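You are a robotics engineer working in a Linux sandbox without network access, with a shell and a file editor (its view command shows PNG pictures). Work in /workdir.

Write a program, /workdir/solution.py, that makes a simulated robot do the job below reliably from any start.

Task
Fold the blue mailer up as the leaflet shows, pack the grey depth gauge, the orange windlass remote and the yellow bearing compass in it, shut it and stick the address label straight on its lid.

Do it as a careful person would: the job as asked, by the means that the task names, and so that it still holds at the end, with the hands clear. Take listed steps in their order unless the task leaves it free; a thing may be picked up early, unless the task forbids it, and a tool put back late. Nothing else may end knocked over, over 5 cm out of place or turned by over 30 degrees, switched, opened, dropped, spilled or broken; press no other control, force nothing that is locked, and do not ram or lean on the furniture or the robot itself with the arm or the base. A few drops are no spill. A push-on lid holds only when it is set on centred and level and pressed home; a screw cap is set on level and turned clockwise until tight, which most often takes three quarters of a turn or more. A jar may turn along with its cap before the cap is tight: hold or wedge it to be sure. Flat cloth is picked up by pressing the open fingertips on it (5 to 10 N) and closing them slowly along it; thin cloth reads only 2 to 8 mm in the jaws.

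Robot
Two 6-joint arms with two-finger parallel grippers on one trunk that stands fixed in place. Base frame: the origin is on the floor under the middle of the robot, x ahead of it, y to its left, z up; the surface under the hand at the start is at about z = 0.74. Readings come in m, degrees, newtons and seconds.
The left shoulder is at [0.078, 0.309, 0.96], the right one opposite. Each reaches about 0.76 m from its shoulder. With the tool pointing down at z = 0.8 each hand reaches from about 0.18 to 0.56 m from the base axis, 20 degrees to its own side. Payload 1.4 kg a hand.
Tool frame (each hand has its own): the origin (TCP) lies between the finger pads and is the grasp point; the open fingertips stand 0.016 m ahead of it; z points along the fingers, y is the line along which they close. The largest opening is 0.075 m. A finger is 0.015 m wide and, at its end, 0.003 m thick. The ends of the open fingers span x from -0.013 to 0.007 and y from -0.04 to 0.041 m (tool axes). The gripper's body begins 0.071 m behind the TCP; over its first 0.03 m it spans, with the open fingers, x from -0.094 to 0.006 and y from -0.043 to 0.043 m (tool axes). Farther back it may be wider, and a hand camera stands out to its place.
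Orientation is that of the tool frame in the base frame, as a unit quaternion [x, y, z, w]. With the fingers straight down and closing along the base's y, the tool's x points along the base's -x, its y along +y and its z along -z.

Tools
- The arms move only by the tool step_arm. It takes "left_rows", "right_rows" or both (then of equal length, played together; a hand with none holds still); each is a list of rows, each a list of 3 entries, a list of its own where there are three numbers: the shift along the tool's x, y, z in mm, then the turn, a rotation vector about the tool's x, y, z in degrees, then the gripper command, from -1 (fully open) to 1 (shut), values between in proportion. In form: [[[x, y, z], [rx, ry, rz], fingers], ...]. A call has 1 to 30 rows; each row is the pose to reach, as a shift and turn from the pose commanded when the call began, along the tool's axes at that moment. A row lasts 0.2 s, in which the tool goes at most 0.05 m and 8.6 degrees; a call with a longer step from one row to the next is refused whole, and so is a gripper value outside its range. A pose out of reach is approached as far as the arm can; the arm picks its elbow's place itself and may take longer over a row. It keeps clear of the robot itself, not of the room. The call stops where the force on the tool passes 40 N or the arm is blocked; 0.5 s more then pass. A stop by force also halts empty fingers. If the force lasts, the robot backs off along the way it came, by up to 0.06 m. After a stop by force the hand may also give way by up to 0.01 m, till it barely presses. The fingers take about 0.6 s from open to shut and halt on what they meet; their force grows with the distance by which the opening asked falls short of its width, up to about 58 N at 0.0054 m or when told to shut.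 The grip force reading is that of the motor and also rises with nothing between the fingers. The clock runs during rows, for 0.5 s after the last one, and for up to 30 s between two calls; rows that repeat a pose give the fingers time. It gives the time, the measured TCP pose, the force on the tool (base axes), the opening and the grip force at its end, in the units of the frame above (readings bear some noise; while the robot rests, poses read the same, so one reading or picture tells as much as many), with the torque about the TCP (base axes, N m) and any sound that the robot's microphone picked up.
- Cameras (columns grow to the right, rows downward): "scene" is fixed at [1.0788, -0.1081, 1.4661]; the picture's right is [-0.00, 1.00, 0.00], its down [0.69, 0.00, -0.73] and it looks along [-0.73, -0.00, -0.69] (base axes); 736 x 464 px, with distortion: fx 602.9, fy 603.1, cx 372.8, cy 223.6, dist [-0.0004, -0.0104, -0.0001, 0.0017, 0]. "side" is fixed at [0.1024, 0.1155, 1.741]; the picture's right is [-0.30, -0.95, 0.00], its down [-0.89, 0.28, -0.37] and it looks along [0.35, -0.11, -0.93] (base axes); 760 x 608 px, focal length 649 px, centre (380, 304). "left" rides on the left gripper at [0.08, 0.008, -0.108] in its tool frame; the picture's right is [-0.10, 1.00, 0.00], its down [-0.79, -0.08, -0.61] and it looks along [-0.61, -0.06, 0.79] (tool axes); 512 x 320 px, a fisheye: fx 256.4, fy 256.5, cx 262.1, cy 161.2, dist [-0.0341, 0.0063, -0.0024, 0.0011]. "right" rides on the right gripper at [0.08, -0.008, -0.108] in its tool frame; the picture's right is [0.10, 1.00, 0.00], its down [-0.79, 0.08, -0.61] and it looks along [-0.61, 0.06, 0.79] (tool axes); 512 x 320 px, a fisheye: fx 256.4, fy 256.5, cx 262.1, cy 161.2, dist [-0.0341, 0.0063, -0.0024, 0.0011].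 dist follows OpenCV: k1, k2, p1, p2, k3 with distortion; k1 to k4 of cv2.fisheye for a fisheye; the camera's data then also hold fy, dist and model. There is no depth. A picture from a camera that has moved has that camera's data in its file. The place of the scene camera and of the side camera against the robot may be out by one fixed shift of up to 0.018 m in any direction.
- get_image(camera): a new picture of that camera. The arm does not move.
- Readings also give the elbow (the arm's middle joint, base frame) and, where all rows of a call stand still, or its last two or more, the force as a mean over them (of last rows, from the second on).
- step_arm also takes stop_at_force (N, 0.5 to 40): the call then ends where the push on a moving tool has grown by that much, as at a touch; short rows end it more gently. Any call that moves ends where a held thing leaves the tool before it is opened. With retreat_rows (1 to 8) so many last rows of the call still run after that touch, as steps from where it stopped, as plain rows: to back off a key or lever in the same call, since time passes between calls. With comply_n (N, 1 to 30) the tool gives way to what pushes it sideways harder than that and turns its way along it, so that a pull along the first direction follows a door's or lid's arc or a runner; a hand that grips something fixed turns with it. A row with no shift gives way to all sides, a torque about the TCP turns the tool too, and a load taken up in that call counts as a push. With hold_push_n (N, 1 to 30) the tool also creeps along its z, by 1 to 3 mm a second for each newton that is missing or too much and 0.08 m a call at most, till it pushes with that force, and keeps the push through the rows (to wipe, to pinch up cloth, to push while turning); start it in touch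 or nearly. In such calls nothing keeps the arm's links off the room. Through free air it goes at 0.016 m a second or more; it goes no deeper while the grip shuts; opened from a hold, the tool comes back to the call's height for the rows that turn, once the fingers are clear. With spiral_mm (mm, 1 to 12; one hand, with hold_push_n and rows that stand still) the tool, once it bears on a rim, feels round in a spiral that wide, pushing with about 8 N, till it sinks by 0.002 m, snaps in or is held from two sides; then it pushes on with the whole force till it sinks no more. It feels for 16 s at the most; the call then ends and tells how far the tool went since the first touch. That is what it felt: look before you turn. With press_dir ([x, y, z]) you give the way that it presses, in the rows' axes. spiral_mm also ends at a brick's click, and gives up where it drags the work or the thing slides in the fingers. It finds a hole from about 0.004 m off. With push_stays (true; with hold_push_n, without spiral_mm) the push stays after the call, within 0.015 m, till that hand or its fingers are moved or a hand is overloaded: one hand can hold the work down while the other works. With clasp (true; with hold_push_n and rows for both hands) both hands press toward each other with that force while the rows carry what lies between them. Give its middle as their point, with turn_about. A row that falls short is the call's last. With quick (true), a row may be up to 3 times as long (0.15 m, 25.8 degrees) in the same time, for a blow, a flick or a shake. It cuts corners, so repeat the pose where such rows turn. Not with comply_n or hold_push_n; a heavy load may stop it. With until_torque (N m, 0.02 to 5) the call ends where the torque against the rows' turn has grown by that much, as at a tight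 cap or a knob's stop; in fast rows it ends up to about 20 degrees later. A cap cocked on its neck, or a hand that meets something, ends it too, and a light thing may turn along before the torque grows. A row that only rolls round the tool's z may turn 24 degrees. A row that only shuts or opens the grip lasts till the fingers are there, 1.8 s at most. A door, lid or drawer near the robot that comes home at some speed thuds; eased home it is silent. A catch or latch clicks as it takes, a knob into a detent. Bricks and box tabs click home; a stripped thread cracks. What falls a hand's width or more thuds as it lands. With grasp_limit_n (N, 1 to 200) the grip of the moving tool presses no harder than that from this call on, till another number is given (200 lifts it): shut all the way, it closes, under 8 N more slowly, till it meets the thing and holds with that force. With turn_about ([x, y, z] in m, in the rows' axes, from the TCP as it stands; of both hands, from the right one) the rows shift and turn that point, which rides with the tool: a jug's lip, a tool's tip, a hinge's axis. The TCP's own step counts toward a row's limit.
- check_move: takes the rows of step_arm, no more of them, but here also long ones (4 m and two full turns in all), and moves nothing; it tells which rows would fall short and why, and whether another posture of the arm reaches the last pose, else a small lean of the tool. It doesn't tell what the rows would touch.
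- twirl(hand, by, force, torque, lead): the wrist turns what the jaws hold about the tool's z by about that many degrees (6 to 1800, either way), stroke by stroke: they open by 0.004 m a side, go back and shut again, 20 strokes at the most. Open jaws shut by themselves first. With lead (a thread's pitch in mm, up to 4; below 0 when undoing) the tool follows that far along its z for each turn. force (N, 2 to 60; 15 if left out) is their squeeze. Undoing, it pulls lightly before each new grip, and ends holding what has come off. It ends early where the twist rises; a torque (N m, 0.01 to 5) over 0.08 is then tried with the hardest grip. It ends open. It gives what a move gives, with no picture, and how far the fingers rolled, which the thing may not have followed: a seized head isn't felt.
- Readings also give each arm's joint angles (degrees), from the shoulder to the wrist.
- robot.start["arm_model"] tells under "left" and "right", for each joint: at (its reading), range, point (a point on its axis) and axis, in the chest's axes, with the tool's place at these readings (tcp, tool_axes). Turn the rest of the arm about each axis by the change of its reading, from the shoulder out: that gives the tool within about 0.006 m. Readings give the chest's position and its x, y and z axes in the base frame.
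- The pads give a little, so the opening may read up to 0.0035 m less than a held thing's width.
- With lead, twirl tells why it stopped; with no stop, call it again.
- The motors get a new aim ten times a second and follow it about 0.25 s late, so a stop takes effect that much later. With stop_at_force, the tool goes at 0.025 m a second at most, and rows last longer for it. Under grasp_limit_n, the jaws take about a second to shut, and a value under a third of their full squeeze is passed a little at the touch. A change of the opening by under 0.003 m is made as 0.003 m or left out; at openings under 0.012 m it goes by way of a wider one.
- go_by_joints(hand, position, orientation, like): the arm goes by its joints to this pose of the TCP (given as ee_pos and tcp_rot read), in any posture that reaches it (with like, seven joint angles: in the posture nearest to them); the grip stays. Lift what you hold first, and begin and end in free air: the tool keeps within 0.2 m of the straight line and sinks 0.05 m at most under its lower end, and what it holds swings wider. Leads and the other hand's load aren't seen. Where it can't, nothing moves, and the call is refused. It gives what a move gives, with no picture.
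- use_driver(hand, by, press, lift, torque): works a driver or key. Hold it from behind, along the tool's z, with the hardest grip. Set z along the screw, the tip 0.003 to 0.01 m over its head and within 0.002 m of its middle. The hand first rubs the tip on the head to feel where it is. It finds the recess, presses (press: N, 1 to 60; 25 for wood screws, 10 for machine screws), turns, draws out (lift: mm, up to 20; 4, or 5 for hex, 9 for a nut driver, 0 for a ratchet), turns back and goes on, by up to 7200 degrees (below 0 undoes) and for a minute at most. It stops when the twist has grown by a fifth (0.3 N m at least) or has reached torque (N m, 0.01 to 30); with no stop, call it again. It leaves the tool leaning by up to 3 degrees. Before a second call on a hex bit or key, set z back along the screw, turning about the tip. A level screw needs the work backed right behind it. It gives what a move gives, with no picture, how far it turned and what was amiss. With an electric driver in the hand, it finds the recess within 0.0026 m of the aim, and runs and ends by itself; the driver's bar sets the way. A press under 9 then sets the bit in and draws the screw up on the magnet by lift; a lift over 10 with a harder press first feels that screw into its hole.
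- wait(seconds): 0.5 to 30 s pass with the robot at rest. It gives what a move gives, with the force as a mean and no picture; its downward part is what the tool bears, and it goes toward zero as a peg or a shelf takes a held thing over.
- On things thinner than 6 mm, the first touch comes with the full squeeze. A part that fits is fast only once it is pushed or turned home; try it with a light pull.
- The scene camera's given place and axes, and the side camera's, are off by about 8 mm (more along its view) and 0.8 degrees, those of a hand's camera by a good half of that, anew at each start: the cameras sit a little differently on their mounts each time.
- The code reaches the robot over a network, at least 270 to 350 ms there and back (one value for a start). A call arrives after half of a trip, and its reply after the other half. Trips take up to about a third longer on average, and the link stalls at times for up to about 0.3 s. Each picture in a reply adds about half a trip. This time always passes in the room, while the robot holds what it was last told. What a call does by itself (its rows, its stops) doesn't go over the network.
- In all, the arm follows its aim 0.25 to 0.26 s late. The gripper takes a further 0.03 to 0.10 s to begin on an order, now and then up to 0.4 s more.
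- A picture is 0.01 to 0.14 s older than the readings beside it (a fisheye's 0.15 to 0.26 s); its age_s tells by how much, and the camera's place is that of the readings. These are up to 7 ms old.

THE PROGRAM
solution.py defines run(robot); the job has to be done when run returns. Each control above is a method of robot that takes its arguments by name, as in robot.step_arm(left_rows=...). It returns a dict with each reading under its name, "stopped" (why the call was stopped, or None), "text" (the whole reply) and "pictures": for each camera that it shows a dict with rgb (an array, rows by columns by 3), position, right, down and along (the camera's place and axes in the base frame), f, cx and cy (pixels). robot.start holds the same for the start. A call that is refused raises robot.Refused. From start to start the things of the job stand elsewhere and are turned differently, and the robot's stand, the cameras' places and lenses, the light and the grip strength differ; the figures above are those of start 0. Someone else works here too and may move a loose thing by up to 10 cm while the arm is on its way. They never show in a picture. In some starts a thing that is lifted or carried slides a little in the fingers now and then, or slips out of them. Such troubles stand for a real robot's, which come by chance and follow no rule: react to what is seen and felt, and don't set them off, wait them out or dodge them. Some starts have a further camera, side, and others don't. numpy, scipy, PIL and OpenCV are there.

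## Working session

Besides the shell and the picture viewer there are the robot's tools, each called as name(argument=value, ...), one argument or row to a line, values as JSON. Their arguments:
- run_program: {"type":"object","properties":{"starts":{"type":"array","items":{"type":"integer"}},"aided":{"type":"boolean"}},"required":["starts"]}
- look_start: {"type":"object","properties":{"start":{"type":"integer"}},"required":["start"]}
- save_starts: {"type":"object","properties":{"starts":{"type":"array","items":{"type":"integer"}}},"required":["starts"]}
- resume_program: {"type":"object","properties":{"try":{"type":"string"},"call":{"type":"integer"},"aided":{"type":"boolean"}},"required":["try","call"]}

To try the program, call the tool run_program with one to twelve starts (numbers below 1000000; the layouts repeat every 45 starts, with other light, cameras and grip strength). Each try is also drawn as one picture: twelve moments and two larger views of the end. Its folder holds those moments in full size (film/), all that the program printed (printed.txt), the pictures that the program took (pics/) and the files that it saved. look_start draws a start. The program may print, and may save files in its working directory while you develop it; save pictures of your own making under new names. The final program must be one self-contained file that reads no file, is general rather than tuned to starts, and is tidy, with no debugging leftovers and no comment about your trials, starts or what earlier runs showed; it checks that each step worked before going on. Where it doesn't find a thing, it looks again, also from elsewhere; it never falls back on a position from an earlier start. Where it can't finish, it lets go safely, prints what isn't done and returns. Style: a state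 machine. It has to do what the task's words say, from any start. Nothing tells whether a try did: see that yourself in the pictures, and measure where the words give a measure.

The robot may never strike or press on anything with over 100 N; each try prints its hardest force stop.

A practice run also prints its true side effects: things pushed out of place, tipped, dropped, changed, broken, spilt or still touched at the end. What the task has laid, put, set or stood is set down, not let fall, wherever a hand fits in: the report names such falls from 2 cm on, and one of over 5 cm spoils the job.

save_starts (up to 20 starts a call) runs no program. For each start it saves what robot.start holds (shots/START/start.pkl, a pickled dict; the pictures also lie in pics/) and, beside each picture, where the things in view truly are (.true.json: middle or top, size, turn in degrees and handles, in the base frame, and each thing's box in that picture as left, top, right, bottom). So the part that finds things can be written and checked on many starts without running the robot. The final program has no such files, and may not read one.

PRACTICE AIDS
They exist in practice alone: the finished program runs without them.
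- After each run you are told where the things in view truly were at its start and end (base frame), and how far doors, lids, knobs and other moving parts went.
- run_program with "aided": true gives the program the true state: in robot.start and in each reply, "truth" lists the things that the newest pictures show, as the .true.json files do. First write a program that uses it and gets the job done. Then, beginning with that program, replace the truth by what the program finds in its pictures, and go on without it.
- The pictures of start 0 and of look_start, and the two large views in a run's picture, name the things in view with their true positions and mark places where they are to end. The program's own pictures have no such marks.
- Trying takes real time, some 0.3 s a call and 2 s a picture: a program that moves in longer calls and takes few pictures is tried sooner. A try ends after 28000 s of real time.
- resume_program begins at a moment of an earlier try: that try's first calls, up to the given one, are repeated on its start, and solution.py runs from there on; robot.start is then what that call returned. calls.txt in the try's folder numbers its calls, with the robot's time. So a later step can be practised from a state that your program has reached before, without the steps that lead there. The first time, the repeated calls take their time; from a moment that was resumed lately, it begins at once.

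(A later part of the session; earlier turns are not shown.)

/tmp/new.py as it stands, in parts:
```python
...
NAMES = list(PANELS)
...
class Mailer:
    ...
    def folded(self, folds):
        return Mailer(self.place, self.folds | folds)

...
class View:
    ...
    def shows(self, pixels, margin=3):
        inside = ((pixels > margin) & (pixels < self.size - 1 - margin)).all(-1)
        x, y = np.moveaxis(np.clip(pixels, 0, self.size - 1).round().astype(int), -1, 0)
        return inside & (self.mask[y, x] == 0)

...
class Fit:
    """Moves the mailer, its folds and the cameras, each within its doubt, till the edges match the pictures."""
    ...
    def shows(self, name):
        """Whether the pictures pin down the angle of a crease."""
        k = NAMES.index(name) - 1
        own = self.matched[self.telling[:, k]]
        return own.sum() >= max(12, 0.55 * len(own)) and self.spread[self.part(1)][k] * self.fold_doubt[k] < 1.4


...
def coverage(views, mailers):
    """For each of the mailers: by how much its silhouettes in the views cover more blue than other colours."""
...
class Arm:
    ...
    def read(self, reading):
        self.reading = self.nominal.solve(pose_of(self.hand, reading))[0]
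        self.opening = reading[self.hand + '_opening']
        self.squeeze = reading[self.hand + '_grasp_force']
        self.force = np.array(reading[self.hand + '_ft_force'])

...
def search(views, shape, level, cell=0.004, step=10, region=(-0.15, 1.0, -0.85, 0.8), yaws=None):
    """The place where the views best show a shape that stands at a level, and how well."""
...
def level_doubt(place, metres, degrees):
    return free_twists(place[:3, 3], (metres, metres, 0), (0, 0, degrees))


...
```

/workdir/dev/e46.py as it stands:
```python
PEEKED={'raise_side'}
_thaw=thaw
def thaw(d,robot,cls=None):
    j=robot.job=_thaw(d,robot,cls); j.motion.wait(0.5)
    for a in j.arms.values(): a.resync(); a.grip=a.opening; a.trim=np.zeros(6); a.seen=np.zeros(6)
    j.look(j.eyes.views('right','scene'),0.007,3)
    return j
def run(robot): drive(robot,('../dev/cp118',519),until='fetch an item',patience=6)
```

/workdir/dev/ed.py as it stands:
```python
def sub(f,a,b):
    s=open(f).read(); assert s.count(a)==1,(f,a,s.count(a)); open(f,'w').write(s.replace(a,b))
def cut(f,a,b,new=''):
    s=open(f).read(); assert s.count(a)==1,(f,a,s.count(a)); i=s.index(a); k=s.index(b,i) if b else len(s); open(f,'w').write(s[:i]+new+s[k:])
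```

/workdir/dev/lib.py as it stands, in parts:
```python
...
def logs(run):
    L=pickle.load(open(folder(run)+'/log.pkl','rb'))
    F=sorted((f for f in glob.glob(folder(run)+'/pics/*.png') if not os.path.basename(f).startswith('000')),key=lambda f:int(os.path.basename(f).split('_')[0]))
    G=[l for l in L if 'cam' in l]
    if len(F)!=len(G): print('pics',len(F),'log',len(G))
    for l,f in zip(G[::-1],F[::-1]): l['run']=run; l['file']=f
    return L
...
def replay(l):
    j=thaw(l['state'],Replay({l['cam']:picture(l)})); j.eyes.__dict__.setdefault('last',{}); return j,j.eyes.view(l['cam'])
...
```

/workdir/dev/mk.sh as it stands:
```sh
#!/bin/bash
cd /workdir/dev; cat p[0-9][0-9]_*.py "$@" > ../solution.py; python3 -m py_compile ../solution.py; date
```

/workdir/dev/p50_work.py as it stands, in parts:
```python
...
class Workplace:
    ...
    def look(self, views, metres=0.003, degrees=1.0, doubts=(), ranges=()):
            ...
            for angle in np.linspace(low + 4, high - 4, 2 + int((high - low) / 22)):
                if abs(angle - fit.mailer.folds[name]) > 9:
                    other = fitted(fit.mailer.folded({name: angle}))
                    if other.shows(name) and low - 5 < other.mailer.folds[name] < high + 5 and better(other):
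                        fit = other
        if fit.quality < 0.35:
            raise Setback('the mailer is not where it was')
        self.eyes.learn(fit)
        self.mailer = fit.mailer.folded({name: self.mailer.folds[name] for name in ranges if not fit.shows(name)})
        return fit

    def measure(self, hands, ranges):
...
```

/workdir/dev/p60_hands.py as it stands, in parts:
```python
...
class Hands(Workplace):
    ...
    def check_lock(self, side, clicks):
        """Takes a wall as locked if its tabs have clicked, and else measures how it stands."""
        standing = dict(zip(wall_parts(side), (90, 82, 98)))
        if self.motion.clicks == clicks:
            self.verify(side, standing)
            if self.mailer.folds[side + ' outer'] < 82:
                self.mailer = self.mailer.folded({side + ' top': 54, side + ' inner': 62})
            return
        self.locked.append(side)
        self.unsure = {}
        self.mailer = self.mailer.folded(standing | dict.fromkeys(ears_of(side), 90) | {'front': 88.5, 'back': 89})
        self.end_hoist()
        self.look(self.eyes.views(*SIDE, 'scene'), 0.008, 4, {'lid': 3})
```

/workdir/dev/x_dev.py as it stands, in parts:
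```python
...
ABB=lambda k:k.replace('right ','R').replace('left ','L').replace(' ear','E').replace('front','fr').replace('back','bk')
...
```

View /workdir/v/a.png

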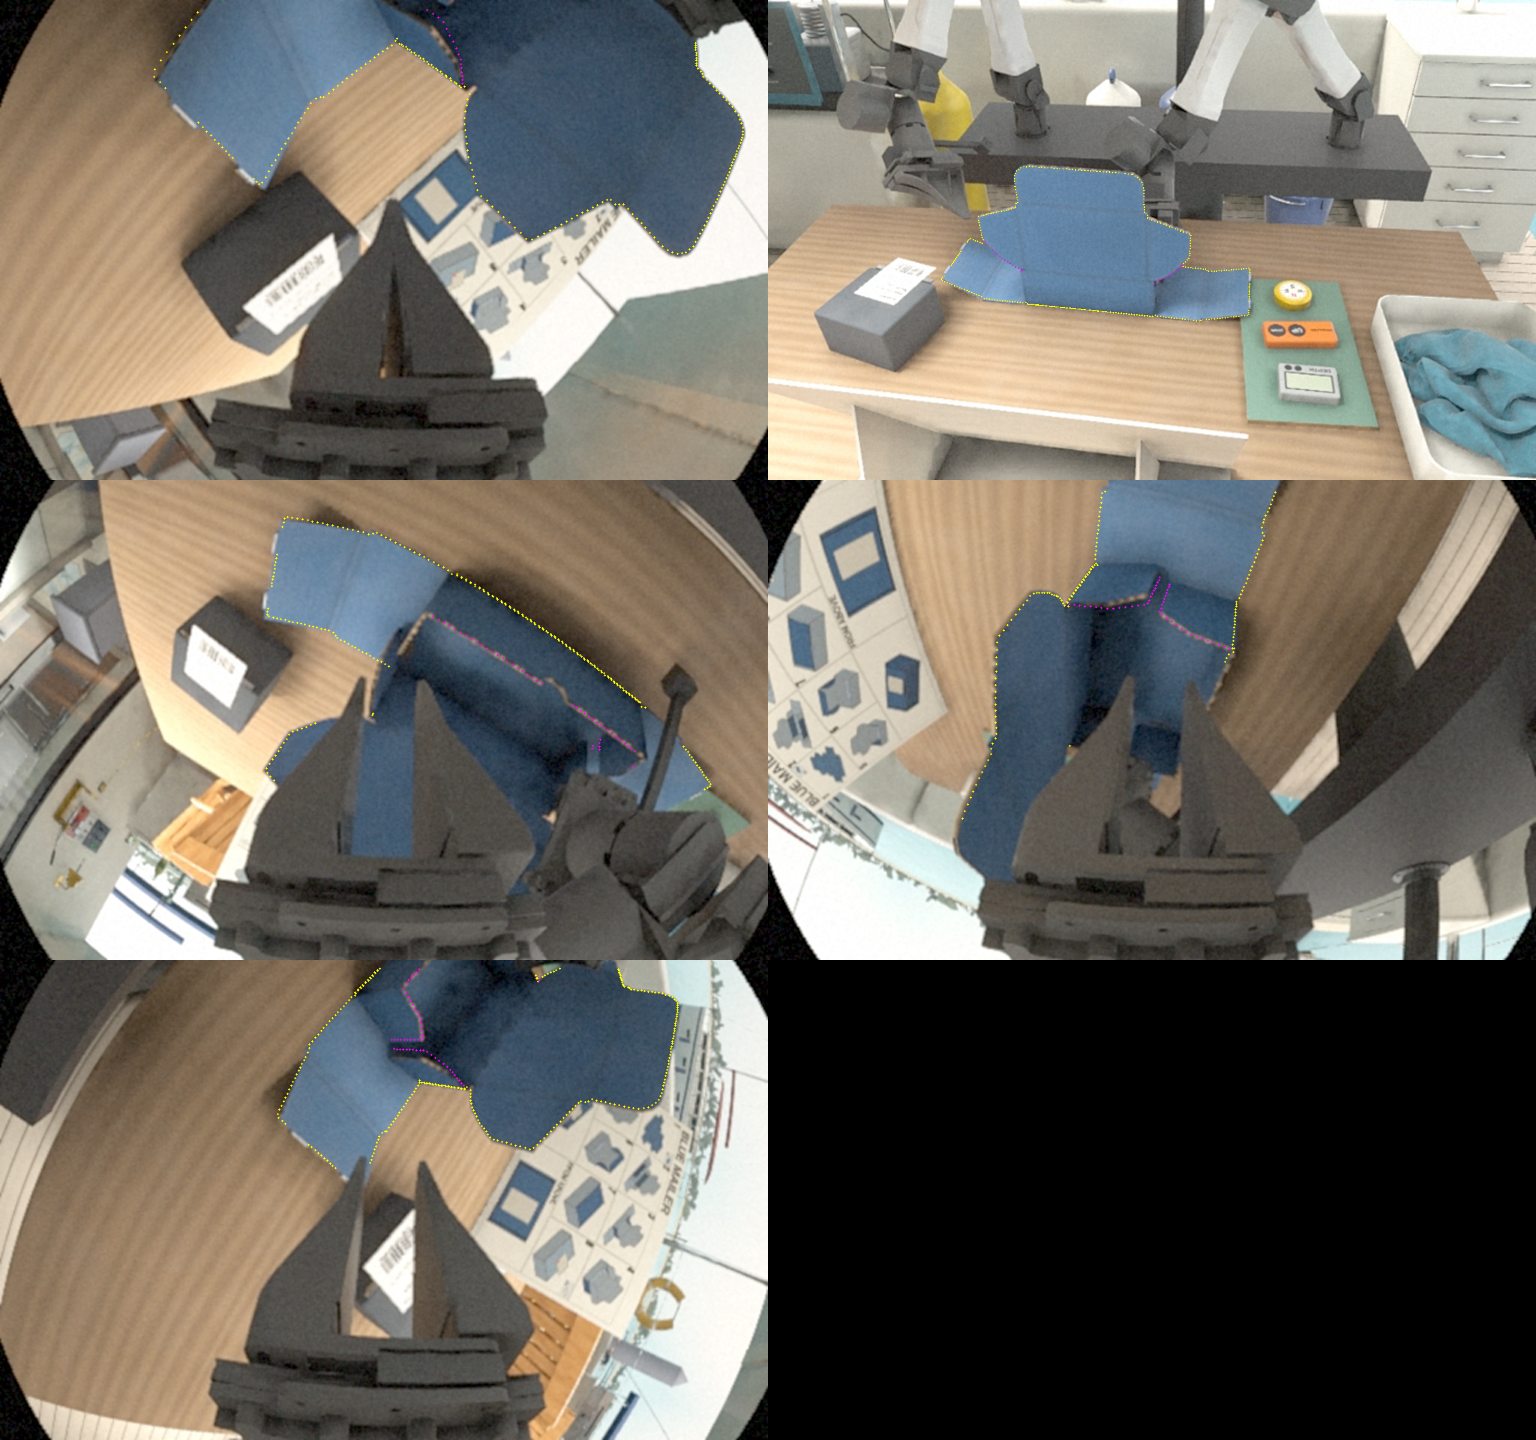

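```bash
cd /workdir/dev; cat > t114.py <<'E'
import glob,re,os
n=0;tot=0
for f in sorted(glob.glob('/workdir/runs/07[0-7]_*/trace.txt')):
    Ls=open(f).read().split('\n')
    for k,l in enumerate(Ls):
        if ' look ' not in l or '?' not in l: continue
        a,b=l.split('|'); E={m[0]:(float(m[1]),float(m[2])) for m in re.findall(r'(\w+) (-?\d+)/(-?\d+)',b)}
        last=not(' look ' in Ls[k+1] and '=' in Ls[k+1].split('|')[0])
        for name,v in re.findall(r'(\w+)=(-?\d+)\?',a):
            tot+=1
            if name in E and (abs(E[name][0]-E[name][1])>10 or abs(float(v)-E[name][0])>10):
                print(f[14:26],l.split()[0],l.split()[2],l.split()[3],name,'fit',v,'kept/true',E[name],'LAST' if last else '')
print(tot)
E
python3 t114.py
```

```text
070_start0/t 419 ls q0.74 Louter fit 46 kept/true (45.0, 88.0) 
070_start0/t 421 lsl q0.76 Louter fit 45 kept/true (45.0, 88.0) 
070_start1/t 308 rs q0.72 LfrE fit -22 kept/true (-14.0, -41.0) 
070_start1/t 310 rsr q0.73 LfrE fit -21 kept/true (-14.0, -41.0) 
070_start1/t 498 rs q0.76 Router fit 45 kept/true (45.0, 0.0) 
070_start10/ 399 ls q0.60 Louter fit 46 kept/true (45.0, 86.0) 
070_start11/ 444 ls q0.77 Louter fit 46 kept/true (45.0, 87.0) 
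070_start12/ 571 ls q0.81 Louter fit 45 kept/true (45.0, 88.0) 
070_start2/t 396 ls q0.78 RfrE fit -11 kept/true (-14.0, 0.0) 
070_start2/t 398 lsl q0.79 RfrE fit -0 kept/true (-14.0, 0.0) 
070_start2/t 436 ls q0.80 RfrE fit -14 kept/true (-14.0, -1.0) 
070_start2/t 600 ls q0.66 Louter fit 43 kept/true (45.0, 82.0) 
070_start2/t 645 ls q0.74 Linner fit 34 kept/true (98.0, 84.0) 
070_start2/t 689 ls q0.75 Linner fit 34 kept/true (98.0, 84.0) 
070_start2/t 737 ls q0.77 Linner fit 64 kept/true (64.0, 113.0) 
070_start2/t 739 ls q0.82 Linner fit 62 kept/true (64.0, 113.0) 
070_start2/t 741 lsl q0.78 Linner fit 65 kept/true (64.0, 113.0) 
070_start2/t 743 lsll q0.81 Linner fit 66 kept/true (64.0, 84.0) 
070_start2/t 745 lslll q0.79 Linner fit 66 kept/true (64.0, 84.0) LAST
070_start2/t 795 ls q0.77 Linner fit 35 kept/true (98.0, 84.0) 
070_start2/t 798 lsl q0.73 Linner fit 33 kept/true (98.0, 84.0) 
070_start2/t 841 ls q0.70 Linner fit 38 kept/true (98.0, 84.0) 
070_start2/t 887 ls q0.72 Linner fit 32 kept/true (98.0, 84.0) 
070_start2/t 889 lsl q0.73 Linner fit 34 kept/true (98.0, 84.0) 
070_start2/t 936 ls q0.82 Linner fit 64 kept/true (63.0, 84.0) 
070_start2/t 938 ls q0.81 Linner fit 64 kept/true (63.0, 84.0) 
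070_start2/t 940 lsl q0.75 Linner fit 65 kept/true (63.0, 84.0) 
070_start2/t 942 lsll q0.73 Linner fit 64 kept/true (63.0, 84.0) 
070_start2/t 987 ls q0.66 Linner fit 34 kept/true (98.0, 84.0) 
070_start2/t 1032 ls q0.66 Linner fit 28 kept/true (98.0, 84.0) 
070_start2/t 1077 ls q0.70 Linner fit 33 kept/true (98.0, 84.0) 
070_start2/t 1118 ls q0.65 Linner fit 31 kept/true (98.0, 85.0) 
070_start2/t 1120 lsl q0.67 Linner fit 31 kept/true (98.0, 85.0) 
070_start2/t 1159 ls q0.67 Linner fit 33 kept/true (98.0, 84.0) 
070_start2/t 1161 lsl q0.70 Linner fit 32 kept/true (98.0, 84.0) 
070_start2/t 1163 lsll q0.68 Linner fit 32 kept/true (98.0, 84.0) 
070_start2/t 1165 lslll q0.67 Linner fit 36 kept/true (98.0, 84.0) LAST
070_start2/t 1203 ls q0.68 Linner fit 31 kept/true (98.0, 85.0) 
070_start2/t 1206 lsl q0.69 Linner fit 32 kept/true (98.0, 85.0) 
070_start2/t 1209 lsll q0.67 Linner fit 31 kept/true (98.0, 85.0) 
070_start2/t 1257 ls q0.74 Linner fit 37 kept/true (98.0, 84.0) 
070_start2/t 1259 lsl q0.71 Linner fit 33 kept/true (98.0, 84.0) 
070_start2/t 1261 lsll q0.71 Linner fit 33 kept/true (98.0, 84.0) 
070_start2/t 1263 lslll q0.72 Linner fit 32 kept/true (98.0, 84.0) LAST
070_start2/t 1308 ls q0.72 Linner fit 37 kept/true (98.0, 84.0) 
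070_start2/t 1310 lsl q0.76 Linner fit 33 kept/true (98.0, 84.0) 
070_start2/t 1358 ls q0.72 Linner fit 54 kept/true (98.0, 85.0) 
070_start2/t 1360 lsl q0.76 Linner fit 27 kept/true (98.0, 85.0) 
070_start2/t 1362 lsll q0.74 Linner fit 31 kept/true (98.0, 85.0) 
070_start2/t 1364 lslll q0.72 Linner fit 33 kept/true (98.0, 85.0) LAST
070_start2/t 1405 ls q0.70 Linner fit 41 kept/true (98.0, 85.0) 
070_start2/t 1407 lsl q0.75 Linner fit 31 kept/true (98.0, 85.0) 
070_start2/t 1410 lsll q0.72 Linner fit 34 kept/true (98.0, 85.0) 
070_start2/t 1412 lslll q0.73 Linner fit 34 kept/true (98.0, 85.0) LAST
070_start2/t 1458 ls q0.72 Linner fit 35 kept/true (98.0, 84.0) 
070_start2/t 1460 lsl q0.75 Linner fit 34 kept/true (98.0, 84.0) 
070_start2/t 1462 lsll q0.71 Linner fit 36 kept/true (98.0, 84.0) 
070_start2/t 1464 lslll q0.72 Linner fit 35 kept/true (98.0, 84.0) LAST
070_start2/t 1508 ls q0.74 Linner fit 27 kept/true (98.0, 84.0) 
070_start2/t 1510 lsl q0.67 Linner fit 38 kept/true (98.0, 84.0) 
070_start2/t 1512 lsll q0.71 Linner fit 35 kept/true (98.0, 84.0) 
070_start2/t 1514 lslll q0.71 Linner fit 35 kept/true (98.0, 84.0) LAST
070_start2/t 1562 ls q0.75 Linner fit 29 kept/true (98.0, 85.0) 
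070_start2/t 1565 lsl q0.71 Linner fit 32 kept/true (98.0, 85.0) 
070_start2/t 1567 lsll q0.72 Linner fit 32 kept/true (98.0, 85.0) 
070_start2/t 1570 lslll q0.70 Linner fit 31 kept/true (98.0, 85.0) LAST
070_start2/t 1612 ls q0.69 Linner fit 52 kept/true (98.0, 84.0) 
070_start2/t 1615 lsl q0.69 Linner fit 36 kept/true (98.0, 84.0) 
070_start2/t 1659 ls q0.69 Linner fit 43 kept/true (98.0, 84.0) 
070_start2/t 1661 lsl q0.68 Linner fit 37 kept/true (98.0, 84.0) 
070_start2/t 1663 lsll q0.69 Linner fit 34 kept/true (98.0, 84.0) 
070_start6/t 666 ls q0.78 Linner fit 19 kept/true (98.0, 65.0) 
070_start6/t 668 lsl q0.75 Linner fit 23 kept/true (98.0, 65.0) 
070_start6/t 670 lsll q0.76 Linner fit 23 kept/true (98.0, 65.0) 
070_start6/t 672 lslll q0.75 Linner fit 19 kept/true (98.0, 65.0) LAST
070_start6/t 710 ls q0.79 Linner fit 22 kept/true (98.0, 69.0) 
070_start6/t 712 lsl q0.79 Linner fit 27 kept/true (98.0, 69.0) 
070_start6/t 714 lsll q0.78 Linner fit 27 kept/true (98.0, 69.0) 
070_start6/t 716 lslll q0.73 Linner fit 25 kept/true (98.0, 69.0) LAST
070_start6/t 790 ls q0.80 Linner fit 29 kept/true (98.0, 70.0) 
070_start6/t 792 lsl q0.75 Linner fit 27 kept/true (98.0, 70.0) 
070_start6/t 794 lsll q0.75 Linner fit 28 kept/true (98.0, 70.0) 
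070_start6/t 834 ls q0.80 Linner fit 28 kept/true (98.0, 70.0) 
070_start6/t 879 ls q0.75 Linner fit 21 kept/true (98.0, 72.0) 
070_start6/t 882 lsl q0.67 Linner fit 21 kept/true (98.0, 64.0) 
070_start6/t 884 lsll q0.66 Linner fit 98 kept/true (98.0, 64.0) 
070_start6/t 886 lslll q0.65 Linner fit 6 kept/true (98.0, 64.0) LAST
070_start7/t 315 rs q0.80 LfrE fit -14 kept/true (-14.0, -49.0) 
070_start7/t 315 rs q0.80 RfrE fit -3 kept/true (-14.0, -26.0) 
070_start7/t 318 rsr q0.76 LfrE fit -14 kept/true (-14.0, -49.0) 
070_start7/t 318 rsr q0.76 RfrE fit -3 kept/true (-14.0, -26.0) 
070_start7/t 321 rsrl q0.77 RfrE fit -3 kept/true (-14.0, -26.0) 
070_start7/t 323 rsrlr q0.72 RfrE fit -3 kept/true (-14.0, -26.0) 
070_start7/t 325 rsrlrl q0.72 RfrE fit -24 kept/true (-14.0, -26.0) LAST
070_start9/t 372 ls q0.73 RfrE fit -14 kept/true (-14.0, 0.0) 
070_start9/t 374 lsl q0.72 RfrE fit -14 kept/true (-14.0, 0.0) 
070_start9/t 532 ls q0.76 Linner fit 98 kept/true (98.0, 110.0) 
070_start9/t 534 lsl q0.73 Linner fit 38 kept/true (98.0, 110.0) 
070_start9/t 536 lsll q0.71 Linner fit 103 kept/true (98.0, 110.0) 
070_start9/t 612 lsll q0.67 Linner fit 94 kept/true (98.0, 62.0) 
070_start9/t 614 lslll q0.60 Linner fit 92 kept/true (98.0, 62.0) LAST
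070_start9/t 633 ls q0.72 Louter fit 49 kept/true (90.0, 52.0) 
070_start9/t 633 ls q0.72 Linner fit 35 kept/true (98.0, 65.0) 
070_start9/t 636 lsl q0.64 Louter fit 51 kept/true (90.0, 52.0) 
070_start9/t 636 lsl q0.64 Linner fit 32 kept/true (98.0, 65.0) 
070_start9/t 638 lsll q0.54 Louter fit 54 kept/true (90.0, 52.0) 
070_start9/t 638 lsll q0.54 Linner fit 93 kept/true (98.0, 65.0) 
070_start9/t 640 lslll q0.66 Louter fit 52 kept/true (90.0, 52.0) LAST
070_start9/t 640 lslll q0.66 Linner fit 33 kept/true (98.0, 65.0) LAST
070_start9/t 660 ls q0.71 Linner fit 34 kept/true (98.0, 65.0) 
070_start9/t 663 lsl q0.68 Linner fit 33 kept/true (98.0, 65.0) 
070_start9/t 665 lsll q0.65 Linner fit 33 kept/true (98.0, 65.0) 
070_start9/t 667 lslll q0.61 Linner fit 33 kept/true (98.0, 65.0) LAST
070_start9/t 767 ls q0.68 Louter fit 53 kept/true (52.0, 78.0) 
070_start9/t 877 ls q0.70 Linner fit 98 kept/true (98.0, 84.0) 
070_start9/t 879 lsl q0.70 Linner fit 98 kept/true (98.0, 84.0) 
070_start9/t 881 lsll q0.70 Linner fit 98 kept/true (98.0, 84.0) 
070_start9/t 968 rs q0.86 Router fit 48 kept/true (45.0, 86.0) 
071_start11/ 371 ls q0.84 RfrE fit -9 kept/true (-14.0, 0.0) 
071_start11/ 373 lsl q0.75 RfrE fit -10 kept/true (-14.0, 0.0) 
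071_start13/ 499 ls q0.67 Louter fit 47 kept/true (45.0, 86.0) 
071_start2/t 522 ls q0.74 Louter fit 46 kept/true (45.0, 86.0) 
071_start20/ 405 ls q0.66 LfrE fit -7 kept/true (-14.0, -37.0) 
071_start20/ 666 rs q0.82 Router fit 48 kept/true (45.0, 86.0) 
071_start23/ 479 ls q0.76 Louter fit 46 kept/true (45.0, 86.0) 
071_start31/ 521 rs q0.81 Router fit 46 kept/true (45.0, 88.0) 
071_start33/ 344 lslr q0.79 RfrE fit -3 kept/true (-14.0, -5.0) 
071_start33/ 429 ls q0.83 RfrE fit -14 kept/true (-14.0, -58.0) 
071_start33/ 430 lsl q0.85 RfrE fit -14 kept/true (-14.0, -58.0) 
071_start36/ 449 ls q0.77 Louter fit 48 kept/true (45.0, 88.0) 
071_start36/ 451 lsl q0.70 Louter fit 45 kept/true (45.0, 88.0) 
071_start4/t 554 rs q0.86 Router fit 48 kept/true (45.0, 87.0) 
071_start40/ 528 ls q0.69 Louter fit 47 kept/true (45.0, 88.0) 
071_start40/ 530 lsl q0.72 Louter fit 46 kept/true (45.0, 88.0) 
071_start6/t 591 ls q0.78 Louter fit 45 kept/true (45.0, 84.0) 
072_start12/ 615 rs q0.63 Router fit 43 kept/true (45.0, 86.0) 
072_start13/ 628 ls q0.81 Louter fit 47 kept/true (45.0, 87.0) 
072_start13/ 631 lsl q0.76 Louter fit 48 kept/true (45.0, 87.0) 
072_start18/ 357 ls q0.79 RfrE fit -14 kept/true (-14.0, 0.0) 
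072_start18/ 494 ls q0.72 Louter fit 50 kept/true (45.0, 86.0) 
072_start20/ 477 ls q0.70 Louter fit 45 kept/true (45.0, 86.0) 
072_start22/ 421 ls q0.69 Louter fit 41 kept/true (45.0, -0.0) 
072_start22/ 491 rs q0.73 Router fit 44 kept/true (45.0, 85.0) 
072_start24/ 697 rs q0.75 Router fit 48 kept/true (45.0, 88.0) 
072_start25/ 555 ls q0.75 Louter fit 45 kept/true (45.0, 83.0) 
072_start33/ 333 ls q0.83 RfrE fit -14 kept/true (-14.0, 0.0) 
072_start33/ 335 lsl q0.77 RfrE fit -14 kept/true (-14.0, 0.0) 
072_start33/ 338 lslr q0.74 RfrE fit -14 kept/true (-14.0, 0.0) 
072_start33/ 339 lslrl q0.74 RfrE fit -14 kept/true (-14.0, 0.0) 
075_start28/ 435 ls q0.75 Louter fit 45 kept/true (45.0, 86.0) 
075_start28/ 531 rsr q0.66 Router fit 48 kept/true (48.0, 89.0) 
075_start29/ 403 ls q0.81 RfrE fit -14 kept/true (-14.0, -28.0) 
075_start29/ 405 lsl q0.78 RfrE fit -14 kept/true (-14.0, -28.0) 
075_start29/ 610 rs q0.76 Router fit 45 kept/true (45.0, 86.0) 
075_start32/ 467 rs q0.76 Router fit 45 kept/true (45.0, 85.0) 
075_start35/ 318 ls q0.80 RfrE fit -13 kept/true (-14.0, 0.0) 
075_start35/ 320 lsl q0.79 RfrE fit -13 kept/true (-14.0, 0.0) 
075_start37/ 315 rs q0.85 LfrE fit -14 kept/true (-14.0, 0.0) 
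075_start37/ 317 rsr q0.85 LfrE fit -14 kept/true (-14.0, 0.0) 
075_start37/ 437 ls q0.74 Louter fit 44 kept/true (45.0, 86.0) 
075_start38/ 493 rs q0.75 Router fit 46 kept/true (45.0, 84.0) 
075_start42/ 453 ls q0.72 Louter fit 43 kept/true (45.0, -0.0) 
075_start42/ 525 rs q0.74 Router fit 44 kept/true (45.0, 87.0) 
077_start101 535 rs q0.71 Router fit 42 kept/true (45.0, 0.0) 
077_start103 84 rs q0.81 Rinner fit 11 kept/true (-0.0, 14.0) 
077_start103 86 ls q0.87 Rinner fit 11 kept/true (-0.0, 14.0) 
077_start103 87 lsl q0.85 Rinner fit 11 kept/true (-0.0, 14.0) 
077_start103 357 ls q0.82 RfrE fit -14 kept/true (-14.0, 0.0) 
077_start103 358 lsl q0.80 RfrE fit -14 kept/true (-14.0, 0.0) 
984
```

```bash
cd /workdir/dev; export OMP_NUM_THREADS=1 OPENBLAS_NUM_THREADS=1; cat > t115.py <<'E'
from lib import *
import re
UN={ABB(n):n for n in NAMES}
for f in sorted(glob.glob('/workdir/runs/07[0-7]_*/trace.txt'))+['/workdir/runs/080_start118/trace.txt']:
    run=f.split('/')[3]; Ls=open(f).read().split('\n'); L=None; cnt=0
    for k,l in enumerate(Ls):
        if ' look ' not in l or '?' not in l: continue
        a,b=l.split('|'); E={m[0]:(float(m[1]),float(m[2])) for m in re.findall(r'(\w+) (-?\d+)/(-?\d+)',b)}
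        last=not(' look ' in Ls[k+1] and '=' in Ls[k+1].split('|')[0])
        fit={UN[m[0]]:float(m[1]) for m in re.findall(r'(\w+)=(-?\d+)',a)}
        odd=[(n,float(v)) for n,v in re.findall(r'(\w+)=(-?\d+)\?',a) if n in E and abs(float(v)-E[n][0])>10]
        if not odd or cnt>5: continue
        cnt+=1
        try:
            L=L or [x for x in logs(run) if not x.get('peek')]; n=int(l.split()[0]); cams=l.split()[2]
            sel=[x for x in L if x['n']<=n][-len(cams):]; V=[]
            for x in sel: j,v=replay(x); V.append(v)
            sp_=[float(t) for t in re.search(r'\((.*?)\)',a)[1].split()]
            m=j.mailer.folded(fit); F=Fit(m,V,level_doubt(m.place,.005,2),dict.fromkeys(NAMES[1:],.7))
            for nm,v in odd:
                c=coverage(V,[F.mailer,F.mailer.folded({UN[nm]:E[nm][0]})])
                print(run,n,cams,nm,'fit',v,'kept/true',E[nm],'loss per view %.4f'%((c[0]-c[1])/len(V)),'LAST' if last else '')
        except Exception as e: print(run,'ERR',repr(e)[:80])
E
timeout 570 python3 t115.py 2>&1 | grep -v "^pics"
```

```text
070_start2 ERR KeyError('file')
070_start2 ERR KeyError('file')
070_start2 ERR KeyError('file')
070_start2 ERR KeyError('file')
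070_start2 ERR KeyError('file')
070_start2 ERR KeyError('file')
070_start6 ERR KeyError('file')
070_start6 ERR KeyError('file')
070_start6 ERR KeyError('file')
070_start6 ERR KeyError('file')
070_start6 ERR KeyError('file')
070_start6 ERR KeyError('file')
070_start7 ERR KeyError('file')
070_start7 ERR KeyError('file')
070_start7 ERR KeyError('file')
070_start7 ERR KeyError('file')
070_start9 ERR KeyError('file')
070_start9 ERR KeyError('file')
070_start9 ERR KeyError('file')
070_start9 ERR KeyError('file')
070_start9 ERR KeyError('file')
070_start9 ERR KeyError('file')
071_start33 ERR KeyError('file')
077_start103 84 rs Rinner fit 11.0 kept/true (-0.0, 14.0) loss per view 0.0004 
077_start103 86 ls Rinner fit 11.0 kept/true (-0.0, 14.0) loss per view 0.0004 
077_start103 87 lsl Rinner fit 11.0 kept/true (-0.0, 14.0) loss per view 0.0003 
080_start118 568 rs Router fit -2.0 kept/true (45.0, -0.0) loss per view 0.0101 
080_start118 568 rs Rinner fit 29.0 kept/true (18.0, 24.0) loss per view 0.0009 
080_start118 570 rsr Router fit -2.0 kept/true (45.0, -0.0) loss per view 0.0093 
080_start118 572 rsrr Router fit 0.0 kept/true (45.0, -0.0) loss per view 0.0097 
080_start118 574 rsrrr Router fit 1.0 kept/true (45.0, -0.0) loss per view 0.0097 LAST
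080_start118 616 rsr Router fit 2.0 kept/true (43.0, -0.0) loss per view 0.0028 
080_start118 616 rsr Rinner fit 121.0 kept/true (31.0, 24.0) loss per view -0.0002 
080_start118 619 rsrr Router fit -1.0 kept/true (43.0, -0.0) loss per view 0.0024 
```

```bash
cd /workdir/dev; python3 - <<'E'
from ed import *
sub('p50_work.py',"""        self.mailer = fit.mailer.folded({name: self.mailer.folds[name] for name in ranges if not fit.shows(name)})
        return fit
""","""        expected = fit.mailer.folded({name: self.mailer.folds[name] for name in ranges if not fit.shows(name)})
        belied = bool(ranges) and np.diff(coverage(views, [expected, fit.mailer]))[0] > 0.003 * len(views)
        self.mailer = fit.mailer if belied else expected
        return fit
""")
sub('p50_work.py',"""        but it may have been moved farther, and the folds that have ranges may be anywhere within them.\"\"\"""",
"""        but it may have been moved farther, and the folds that have ranges may be anywhere within them. Those that the
        edges do not pin down are left as expected, unless the silhouette belies that.\"\"\"""")
sub('p60_hands.py',"""            if self.mailer.folds[side + ' outer'] < 82:
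""","""            if self.mailer.folds[side + ' outer'] < 82 or self.mailer.folds[side + ' inner'] < 60:
""")
E
./mk.sh x_dev.py e46.py; grep -n "PEEKED=" e46.py; sed -i "s/PEEKED={'raise_side'}/PEEKED=set()/" e46.py; ./mk.sh x_dev.py e46.py
```

```text
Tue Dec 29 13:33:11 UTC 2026
1:PEEKED={'raise_side'}
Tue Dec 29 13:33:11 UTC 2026
```

resume_program(
  try="078_start118",
  call=519,
  aided=true,
)

```text
start 118: the program ran to its end; ended at 2389 s after 569 calls; force stops 2, the hardest at 40 N; side effects: ml box right inner is still touched; ml box left side is still touched; ml box left inner is still touched; ml box right dust is still touched; ml box right roll is still touched; picture: runs/081_start118/film.png
truly, at the start (base frame, m): blue mailer middle [0.305, -0.174, 0.741], turned -70.0 degrees; grey depth gauge middle [0.575, 0.184, 0.758], turned -92.0 degrees; blue mailer inside top [0.308, -0.173, 0.743], turned -70.0 degrees; orange windlass remote middle [0.485, 0.183, 0.758], turned -85.0 degrees; yellow bearing compass middle [0.4, 0.182, 0.758], turned -89.0 degrees; address label middle [0.479, -0.398, 0.815], turned -106.0 degrees; blue mailer right outer wall middle [0.35, -0.304, 0.741], turned to 0.0 degrees (shut 90.0, open 0.0); blue mailer front wall middle [0.215, -0.206, 0.741], turned to 0.0 degrees (shut 90.0, open 0.0); blue mailer right front ear middle [0.259, -0.326, 0.741], turned to -0.0 degrees (shut 90.0, open 0.0); blue mailer right wall top middle [0.363, -0.338, 0.741], turned to 0.0 degrees (shut 90.0, open 0.0); blue mailer back wall middle [0.394, -0.143, 0.741], turned to -0.0 degrees (shut 90.0, open 0.0); blue mailer right back ear middle [0.435, -0.263, 0.741], turned to 0.0 degrees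 (shut 90.0, open 0.0); blue mailer right inner wall middle [0.375, -0.372, 0.741], turned to 0.0 degrees (shut 90.0, open 0.0); blue mailer left outer wall middle [0.259, -0.045, 0.741], turned to 0.0 degrees (shut 90.0, open 0.0); blue mailer lid middle [0.482, -0.111, 0.741], turned to -0.0 degrees (shut 90.0, open 0.0); blue mailer right lid wing middle [0.522, -0.222, 0.741], turned to 0.0 degrees (shut 90.0, open 0.0)
truly, at the end (base frame, m): blue mailer middle [0.377, -0.171, 0.742], turned -81.0 degrees; grey depth gauge middle [0.575, 0.184, 0.758], turned -92.0 degrees; blue mailer inside top [0.381, -0.17, 0.743], turned -81.0 degrees; orange windlass remote middle [0.485, 0.183, 0.758], turned -85.0 degrees; yellow bearing compass middle [0.4, 0.182, 0.758], turned -89.0 degrees; address label middle [0.479, -0.398, 0.815], turned -106.0 degrees; blue mailer right outer wall middle [0.394, -0.273, 0.775], turned to 89.8 degrees (shut 90.0, open 0.0); blue mailer right inner wall middle [0.392, -0.263, 0.779], turned to 111.4 degrees (shut 90.0, open 0.0); blue mailer left front ear middle [0.327, -0.078, 0.775], turned to 89.6 degrees (shut 90.0, open 0.0); blue mailer right front ear middle [0.359, -0.275, 0.774], turned to 89.6 degrees (shut 90.0, open 0.0); blue mailer right back ear middle [0.43, -0.264, 0.777], turned to 89.5 degrees (shut 90.0, open 0.0); blue mailer left wall top middle [0.361, -0.072, 0.809], turned to 82.6 degrees (shut 90.0, open 0.0); blue mailer left inner wall middle [0.361, -0.075, 0.777], turned to 97.7 degrees (shut 90.0, open 0.0); blue mailer right wall top middle [0.393, -0.27, 0.81], turned to 61.9 degrees (shut 90.0, open 0.0); blue mailer left outer wall middle [0.36, -0.069, 0.776], turned to 90.0 degrees (shut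 90.0, open 0.0); blue mailer left back ear middle [0.398, -0.066, 0.777], turned to 89.6 degrees (shut 90.0, open 0.0)
truly, parts that move: blue mailer right outer wall turns from 90 (shut) to 0 (open) degrees: 0 at the start, 0 to 90.5 on the way, 89.8 at the end; blue mailer front wall turns from 90 (shut) to 0 (open) degrees: 0 at the start, 0 to 88.7 on the way, 88.7 at the end; blue mailer right front ear turns from 90 (shut) to 0 (open) degrees: -0 at the start, -0 to 94.5 on the way, 89.6 at the end; blue mailer right wall top turns from 90 (shut) to 0 (open) degrees: 0 at the start, 0 to 62 on the way, 61.9 at the end; blue mailer back wall turns from 90 (shut) to 0 (open) degrees: -0 at the start, -0 to 89.5 on the way, 86.2 at the end; blue mailer right back ear turns from 90 (shut) to 0 (open) degrees: 0 at the start, 0 to 147 on the way, 89.5 at the end; blue mailer right inner wall turns from 90 (shut) to 0 (open) degrees: 0 at the start, 0 to 124.5 on the way, 111.4 at the end; blue mailer left outer wall turns from 90 (shut) to 0 (open) degrees: 0 at the start, 0 to 90.4 on the way, 90 at the end
END lock the walls 1088 t2388 cpu313 Rwing=30 Rtop=46 bk=86 Rinner=110 lid=-7 Ltop=83 Linner=98
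574 fold the ears: there is no room beside the hand that holds the back wall
1017 lock the walls: stopped in row 3 (right hand): the force on the tool passed its limit 
1088 lock the walls: stopped in row 3 (right hand): the force on the tool passed its limit
```

```bash
cd /workdir; cut -c1-200 runs/081_start118/trace.txt
```

```text
   522 look rs q0.63 (0.382 -0.120 -3)  | RbkE 88/75
# 522 lock the walls t1184 cpu1 | RbkE=75 RfrE=87 bk=43 Rinner=17 fr=87
# 522 hoist the back t1184 cpu1 | RbkE=75 RfrE=87 bk=43 Rinner=17 fr=87
  choose 0.9 l [0.11, 0.022, -26.789, -0.5]  help 1.6 [-0.02, -0.15, -106.43, 9.12, 0.04] 18s
   529 look rs q0.63 (0.382 -0.121 -3)  | RbkE 88/75
   539 look ls q0.70 (0.382 -0.122 -3)  | RbkE 83/75
   546 grasp l 2.1
   551 look rs q0.69 (0.382 -0.121 -3)  | RbkE 83/75 bk 88/43 LbkE 90/97
# 551 lock the walls t1245 cpu20 | RbkE=75 RfrE=87 bk=43 Rinner=17 fr=87 LbkE=97 LfrE=87
   555 look rs q0.70 (0.384 -0.117 -3)  | RbkE 83/75 LbkE 90/97
   561 held Router=-0.0 Rinner=16.7 l op 2.1 lag 3.4 F [ 2. -0.  5.] r op 0.0 lag 4.4 F [-0. -0.  0.]
   564 look rs q0.73 (0.380 -0.117 -4) Router=-2 Rinner=31? | RbkE 84/76 Rinner 20/26 LbkE 90/98
   566 look rsr q0.70 (0.380 -0.117 -4) Router=-2 Rinner=32? | RbkE 84/76 Rinner 20/26 LbkE 90/98
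   568 look rsrr q0.70 (0.380 -0.117 -4) Router=-2 Rinner=31? | RbkE 84/76 Rinner 20/26 LbkE 90/98 Louter -2/1
   570 look rsrrr q0.70 (0.380 -0.116 -4) Router=-1 Rinner=31? | RbkE 84/76 Rinner 20/26 LbkE 90/98 Louter -2/1
   572 look rs q0.71 (0.382 -0.114 -4) RfrE=94? RbkE=98? | RbkE 84/76 Rinner 21/26 LbkE 90/98 Louter -2/1
   574 look rsr q0.71 (0.381 -0.115 -4) RfrE=84 RbkE=76 | RfrE 84/87 Rinner 21/26 LbkE 90/98 Louter -2/1 Linner 15/12
# 574 lock the walls t1317 cpu49 | RbkE=76 RfrE=87 Rinner=26 fr=87 LbkE=98 LfrE=87 Linner=12
# 574 fold the ears t1317 cpu49 | RbkE=76 RfrE=87 Rinner=26 fr=87 LbkE=98 LfrE=87 Linner=12
  SETBACK 574 there is no room beside the hand that holds the back wall fold_ears/crank_over/begin
   581 look rs q0.62 (0.380 -0.124 -3) bk=44 | Rinner 21/26
   583 look rs q0.67 (0.381 -0.124 -3) bk=44 | Rinner 22/26
# 583 fold the ears t1338 cpu54 | RbkE=76 RfrE=87 bk=44 Rinner=26 fr=87 LbkE=92 LfrE=87 Linner=12
  choose 0.3 r [0.085, 0.023, 19.01, 0.023] [0.3 2.  2.  1.9 2.  0.4 2.5 0.5] help 1.7 [-0.02, 0.15, -71.51, -40.0, 0.04] 6s
  station 1.3 (0.363 -0.178 5) r 4s
  choose 1.7 r [0.098, 0.038, 0.447, 0.693]  3s
   588 look rs q0.67 (0.383 -0.122 -3)  | Rinner 22/26
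   594 grasp r 2.4
   606 look rs q0.65 (0.362 -0.179 5)  | Rinner 22/26
  slide True (0.363 -0.178 5) -> (0.362 -0.179 5)
  choose 1.4 r [0.101, 0.042, 16.359, 0.258]  help 1.7 [-0.01, 0.14, -95.42, -40.0, 0.06] 4s
   612 look ls q0.61 (0.360 -0.181 5)  | Rinner 23/26
   622 look rs q0.70 (0.362 -0.180 5)  | Rinner 23/26
   625 grasp r 2.4
   628 held RbkE=147.0 l op 62.7 lag 5.1 F [ 2. -1. 15.] r op 2.4 lag 2.7 F [-0. -1.  0.]
   632 look rs q0.68 (0.363 -0.180 5) RbkE=87 | 
# 632 lock the walls t1440 cpu73 | RbkE=88 RfrE=87 Rtop=4 bk=44 Rinner=26 fr=87 LbkE=92 LfrE=87 Linner=12
# 632 hoist the back t1440 cpu73 | RbkE=88 RfrE=87 Rtop=4 bk=44 Rinner=26 fr=87 LbkE=92 LfrE=87 Linner=12
  choose 0.4 r [0.106, 0.033, 43.967, 0.554] [1.6 2.  2.  1.9 2.  1.4 1.7 1.9] help 1.7 [-0.02, 0.14, -92.84, -36.96, 0.05] 10s
  station 0.2 (0.380 -0.084 33) l 17s
  station 0.5 (0.412 -0.178 -10) r 15s
   638 look ls q0.64 (0.361 -0.183 5)  | 
   649 look rs q0.73 (0.363 -0.181 6)  | 
   655 grasp r 2.1
   660 look ls q0.58 (0.359 -0.184 5)  | RbkE 87/94 bk 88/44
# 660 lock the walls t1507 cpu118 | RbkE=94 RfrE=87 Rtop=4 bk=44 Rinner=26 fr=87 LbkE=92 LfrE=87 Linner=12
   664 look ls q0.64 (0.360 -0.186 5)  | RbkE 87/94
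   671 held Louter=88.1 Linner=23.6 l op 0.0 lag 1.0 F [-0.  1.  1.] r op 2.1 lag 2.8 F [1. 0. 4.]
   674 look ls q0.69 (0.360 -0.185 5) Louter=46 Linner=21 | RbkE 87/95 LfrE 87/89 Louter 46/88 Linner 21/15
# 674 lock the walls t1541 cpu124 | RbkE=95 RfrE=87 Rtop=4 Rinner=26 fr=87 LbkE=92 Louter=88 Linner=15
   678 look ls q0.66 (0.360 -0.185 5)  | RbkE 88/95 LfrE 87/89
   704 held Louter=89.1 Linner=59.3 l op 34.2 lag 2.0 F [-1. -0.  4.] r op 2.1 lag 5.9 F [ 1. -2.  5.]
  !! 714 None ["left joints allow a turn about the tool's z of: [180.0, -50.0]", 'heard: click, click']
   719 look lrs q0.60 (0.361 -0.186 4)  | lid -3/-0
# 719 lock the walls t1614 cpu133 | RfrE=87 Rtop=4 Rinner=26 fr=87 Ltop=80 Linner=100
  choose 1.0 r [-0.029, 0.018, -51.586, -51.6, 14.819, -44.405, -49.128, 14.199]  help 1.0 [-0.04, 0.02, -5.41, -0.85] 6s
   726 look ls q0.64 (0.361 -0.187 5)  | 
   732 grasp l 9.0
   739 look rs q0.66 (0.362 -0.186 5)  | 
   747 held Router=74.8 Rinner=52.6 l op 9.0 lag 4.6 F [-1.  1. 11.] r op 0.0 lag 2.4 F [-0. -1.  1.]
   751 look rs q0.66 (0.363 -0.184 4) Router=39? Rinner=31? | Router 45/40
   753 look rsr q0.67 (0.363 -0.185 4) Router=39? Rinner=33? | Router 45/40
   755 look rsrl q0.63 (0.363 -0.185 4) Router=39? Rinner=32? | Router 45/40
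   757 look rsrlr q0.64 (0.363 -0.185 4) Router=39? Rinner=32? | Router 45/40
# 757 lock the walls t1702 cpu162 | RfrE=88 Router=40 Rtop=7 Rinner=28 fr=88 Ltop=80 Linner=99
  choose 0.8 r [0.004, -26.181, 24.154]  help 1.0 [-0.03, 0.02, -9.82, -0.48] 11s
   764 look ls q0.59 (0.361 -0.187 4)  | Router 44/40
   770 grasp l 9.0
   775 look rs q0.68 (0.362 -0.184 4)  | 
  !! 797 stopped in row 1 (right hand): the held thing left the tool; the commanded pose is now the measured one ["right joints allow a turn about the tool's z of: [120.0, -120.0]"]
  !! 798 stopped in row 1 (right hand): the held thing left the tool; the commanded pose is now the measured one ["left joints allow a turn about the tool's z of: [190.0, -50.0]", "right joints allow 
   804 held Router=88.7 Rinner=109.5 l op 9.0 lag 9.1 F [-1.  1. 11.] r op 33.9 lag 6.6 F [-0.  0.  0.]
   825 look rs q0.71 (0.361 -0.182 4) Router=50 Rinner=24? | Rwing 0/6 Rinner 98/74 lid -4/-1
   828 look rsr q0.66 (0.363 -0.181 4) Router=50 Rinner=24 | Rwing 1/6 Rinner 24/74 lid -4/-1
# 828 lock the walls t1830 cpu184 | Rwing=6 RfrE=88 Router=52 Rtop=34 Rinner=74 fr=88 Ltop=81 Linner=98
  choose 0.9 r [0.002, -25.404, 23.799]  help 0.9 [-0.04, 0.02, -3.96, -0.46] 11s
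   834 look ls q0.62 (0.362 -0.181 4)  | Rwing 1/6 Rinner 62/74 lid -4/-1
   840 grasp l 9.0
   844 look rs q0.72 (0.364 -0.179 5)  | Rwing 1/6 Rinner 57/74 lid -4/-1
  !! 861 stopped in row 1 (right hand): the held thing left the tool; the commanded pose is now the measured one ["right joints allow a turn about the tool's z of: [120.0, -120.0]"]
   869 held Router=88.9 Rinner=108.9 l op 9.0 lag 7.6 F [-0. -1.  9.] r op 34.2 lag 2.7 F [-0. -0.  2.]
   890 look rs q0.68 (0.361 -0.178 4) Router=50 Rinner=25? | Rwing 2/6 Rinner 98/74
   893 look rsr q0.65 (0.363 -0.176 4) Router=50? Rinner=25? | Rwing 2/6 Rinner 98/74
   896 look rsrl q0.63 (0.363 -0.175 4) Router=50? Rinner=30? | Rwing 3/6 Rinner 98/74 Lwing -4/-1
   898 look rsrlr q0.63 (0.362 -0.175 4) Router=50? Rinner=26? | Rinner 98/74 Lwing -4/-1
# 898 lock the walls t1973 cpu223 | Rwing=6 RfrE=88 Router=52 Rtop=34 bk=88 Rinner=74 fr=88 Ltop=82 Linner=98
  choose 0.9 r [-0.001, -24.601, 23.891]  help 0.9 [-0.04, 0.02, -4.33, -1.0] 11s
   905 look ls q0.63 (0.361 -0.177 4)  | Rinner 62/74 Lwing -4/-1
   908 grasp l 9.0
   914 look rs q0.70 (0.363 -0.175 4)  | Rinner 57/74 Lwing -4/-1
  !! 931 stopped in row 1 (right hand): the held thing left the tool; the commanded pose is now the measured one ["right joints allow a turn about the tool's z of: [120.0, -70.0]"]
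   937 held Router=88.6 Rinner=109.3 l op 9.0 lag 6.7 F [ 0.  0. 11.] r op 33.9 lag 3.6 F [-2. -0.  1.]
   956 look rs q0.65 (0.363 -0.174 4) Router=51 Rinner=25? | Rwing 4/14 Rinner 98/74 lid -5/-1 Lwing -4/-1
   959 look rsr q0.59 (0.363 -0.173 4) Router=53? Rinner=27? | Rwing 5/14 Rinner 98/74 lid -5/-1 Lwing -4/-1
   962 look rsrl q0.62 (0.363 -0.172 4) Router=50 Rinner=24? | Rwing 6/14 Rinner 98/74 lid -5/-0 Lwing -4/-1
   964 look rsrlr q0.64 (0.364 -0.172 4) Router=51 Rinner=23? | Rwing 7/14 Rinner 98/74 lid -5/-0 Lwing -4/-1
# 964 lock the walls t2120 cpu260 | Rwing=14 RfrE=88 Router=52 Rtop=34 bk=88 Rinner=74 Ltop=82 Linner=97
  choose 0.9 r [-0.003, -24.763, 23.576]  help 1.0 [-0.04, 0.02, -4.36, -1.0] 10s
   971 look ls q0.60 (0.363 -0.172 4)  | Rwing 7/14 bk 89/86 Rinner 62/74 lid -5/-0 Lwing -4/-1
   977 grasp l 9.0
   981 look rs q0.70 (0.365 -0.172 4)  | Rwing 7/14 bk 89/86 Rinner 57/74 lid -5/-0 Lwing -4/-1
  !! 996 stopped in row 1 (right hand): the held thing left the tool; the commanded pose is now the measured one ["right joints allow a turn about the tool's z of: [120.0, -120.0]"]
   1006 held Router=90.3 Rinner=121.6 l op 9.3 lag 5.1 F [-1.  1. 11.] r op 37.2 lag 18.7 F [-6. -8. 20.]
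  !! 1017 stopped in row 3 (right hand): the force on the tool passed its limit at 40 N (the readings are from after the stop); the commanded pose is now the measured one ["right joints allow a turn a
  SETBACK 1017 stopped in row 3 (right hand): the force on the tool passed its limit at 40 N (the readings are from after the stop); the commanded pose is now the measured one lock_walls/roll_side/mov
   1027 look rs q0.62 (0.369 -0.172 6) Router=51? Rinner=16? | Rwing 7/30 RfrE 86/90 Router 51/90 bk 89/86 Rinner 57/74 lid -11/-7 Lwing -4/-1
   1029 look rs q0.68 (0.368 -0.172 6) Router=50 Rinner=59? | Rwing 7/30 RfrE 86/90 Router 50/90 bk 89/86 Rinner 57/74 lid -11/-7 Lwing -4/-1
   1032 look rsr q0.59 (0.370 -0.172 6) Router=51? Rinner=56? | Rwing 7/30 bk 89/86 Rinner 57/74 lid -12/-7 Lwing -4/-1
   1035 look rsrl q0.58 (0.370 -0.172 6) Router=51? Rinner=56? | Rwing 7/30 bk 89/86 Rinner 57/74 lid -12/-7 Lwing -4/-1
   1038 look rsrlr q0.57 (0.370 -0.171 6) Router=51 Rinner=57? | Rwing 7/30 bk 89/86 Rinner 57/74 lid -12/-7 Lwing -4/-1
# 1038 lock the walls t2294 cpu301 | RbkE=88 Rwing=30 RfrE=88 Router=52 Rtop=34 bk=86 Rinner=74 lid=-7 Ltop=82 Linner=97
  choose 1.0 r [0.017, -32.61, 22.7]  help 1.6 [-0.04, 0.02, -0.73, -0.13] 11s
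   1045 look ls q0.62 (0.370 -0.170 6)  | Rwing 7/30 bk 89/86 Rinner 57/74 lid -12/-7 Lwing -4/-1
   1051 grasp l 9.0
   1055 look rs q0.64 (0.372 -0.169 6)  | Rwing 7/30 bk 89/86 Rinner 56/74 lid -12/-7 Lwing -4/-1
   1077 held Router=88.8 Rinner=110.3 l op 9.3 lag 5.5 F [-2.  0. 11.] r op 35.4 lag 8.9 F [-3. -3.  8.]
  !! 1088 stopped in row 3 (right hand): the force on the tool passed its limit at 40 N (the readings are from after the stop); the commanded pose is now the measured one ["right joints allow a turn a
  SETBACK 1088 stopped in row 3 (right hand): the force on the tool passed its limit at 40 N (the readings are from after the stop); the commanded pose is now the measured one lock_walls/roll_side/mov
```

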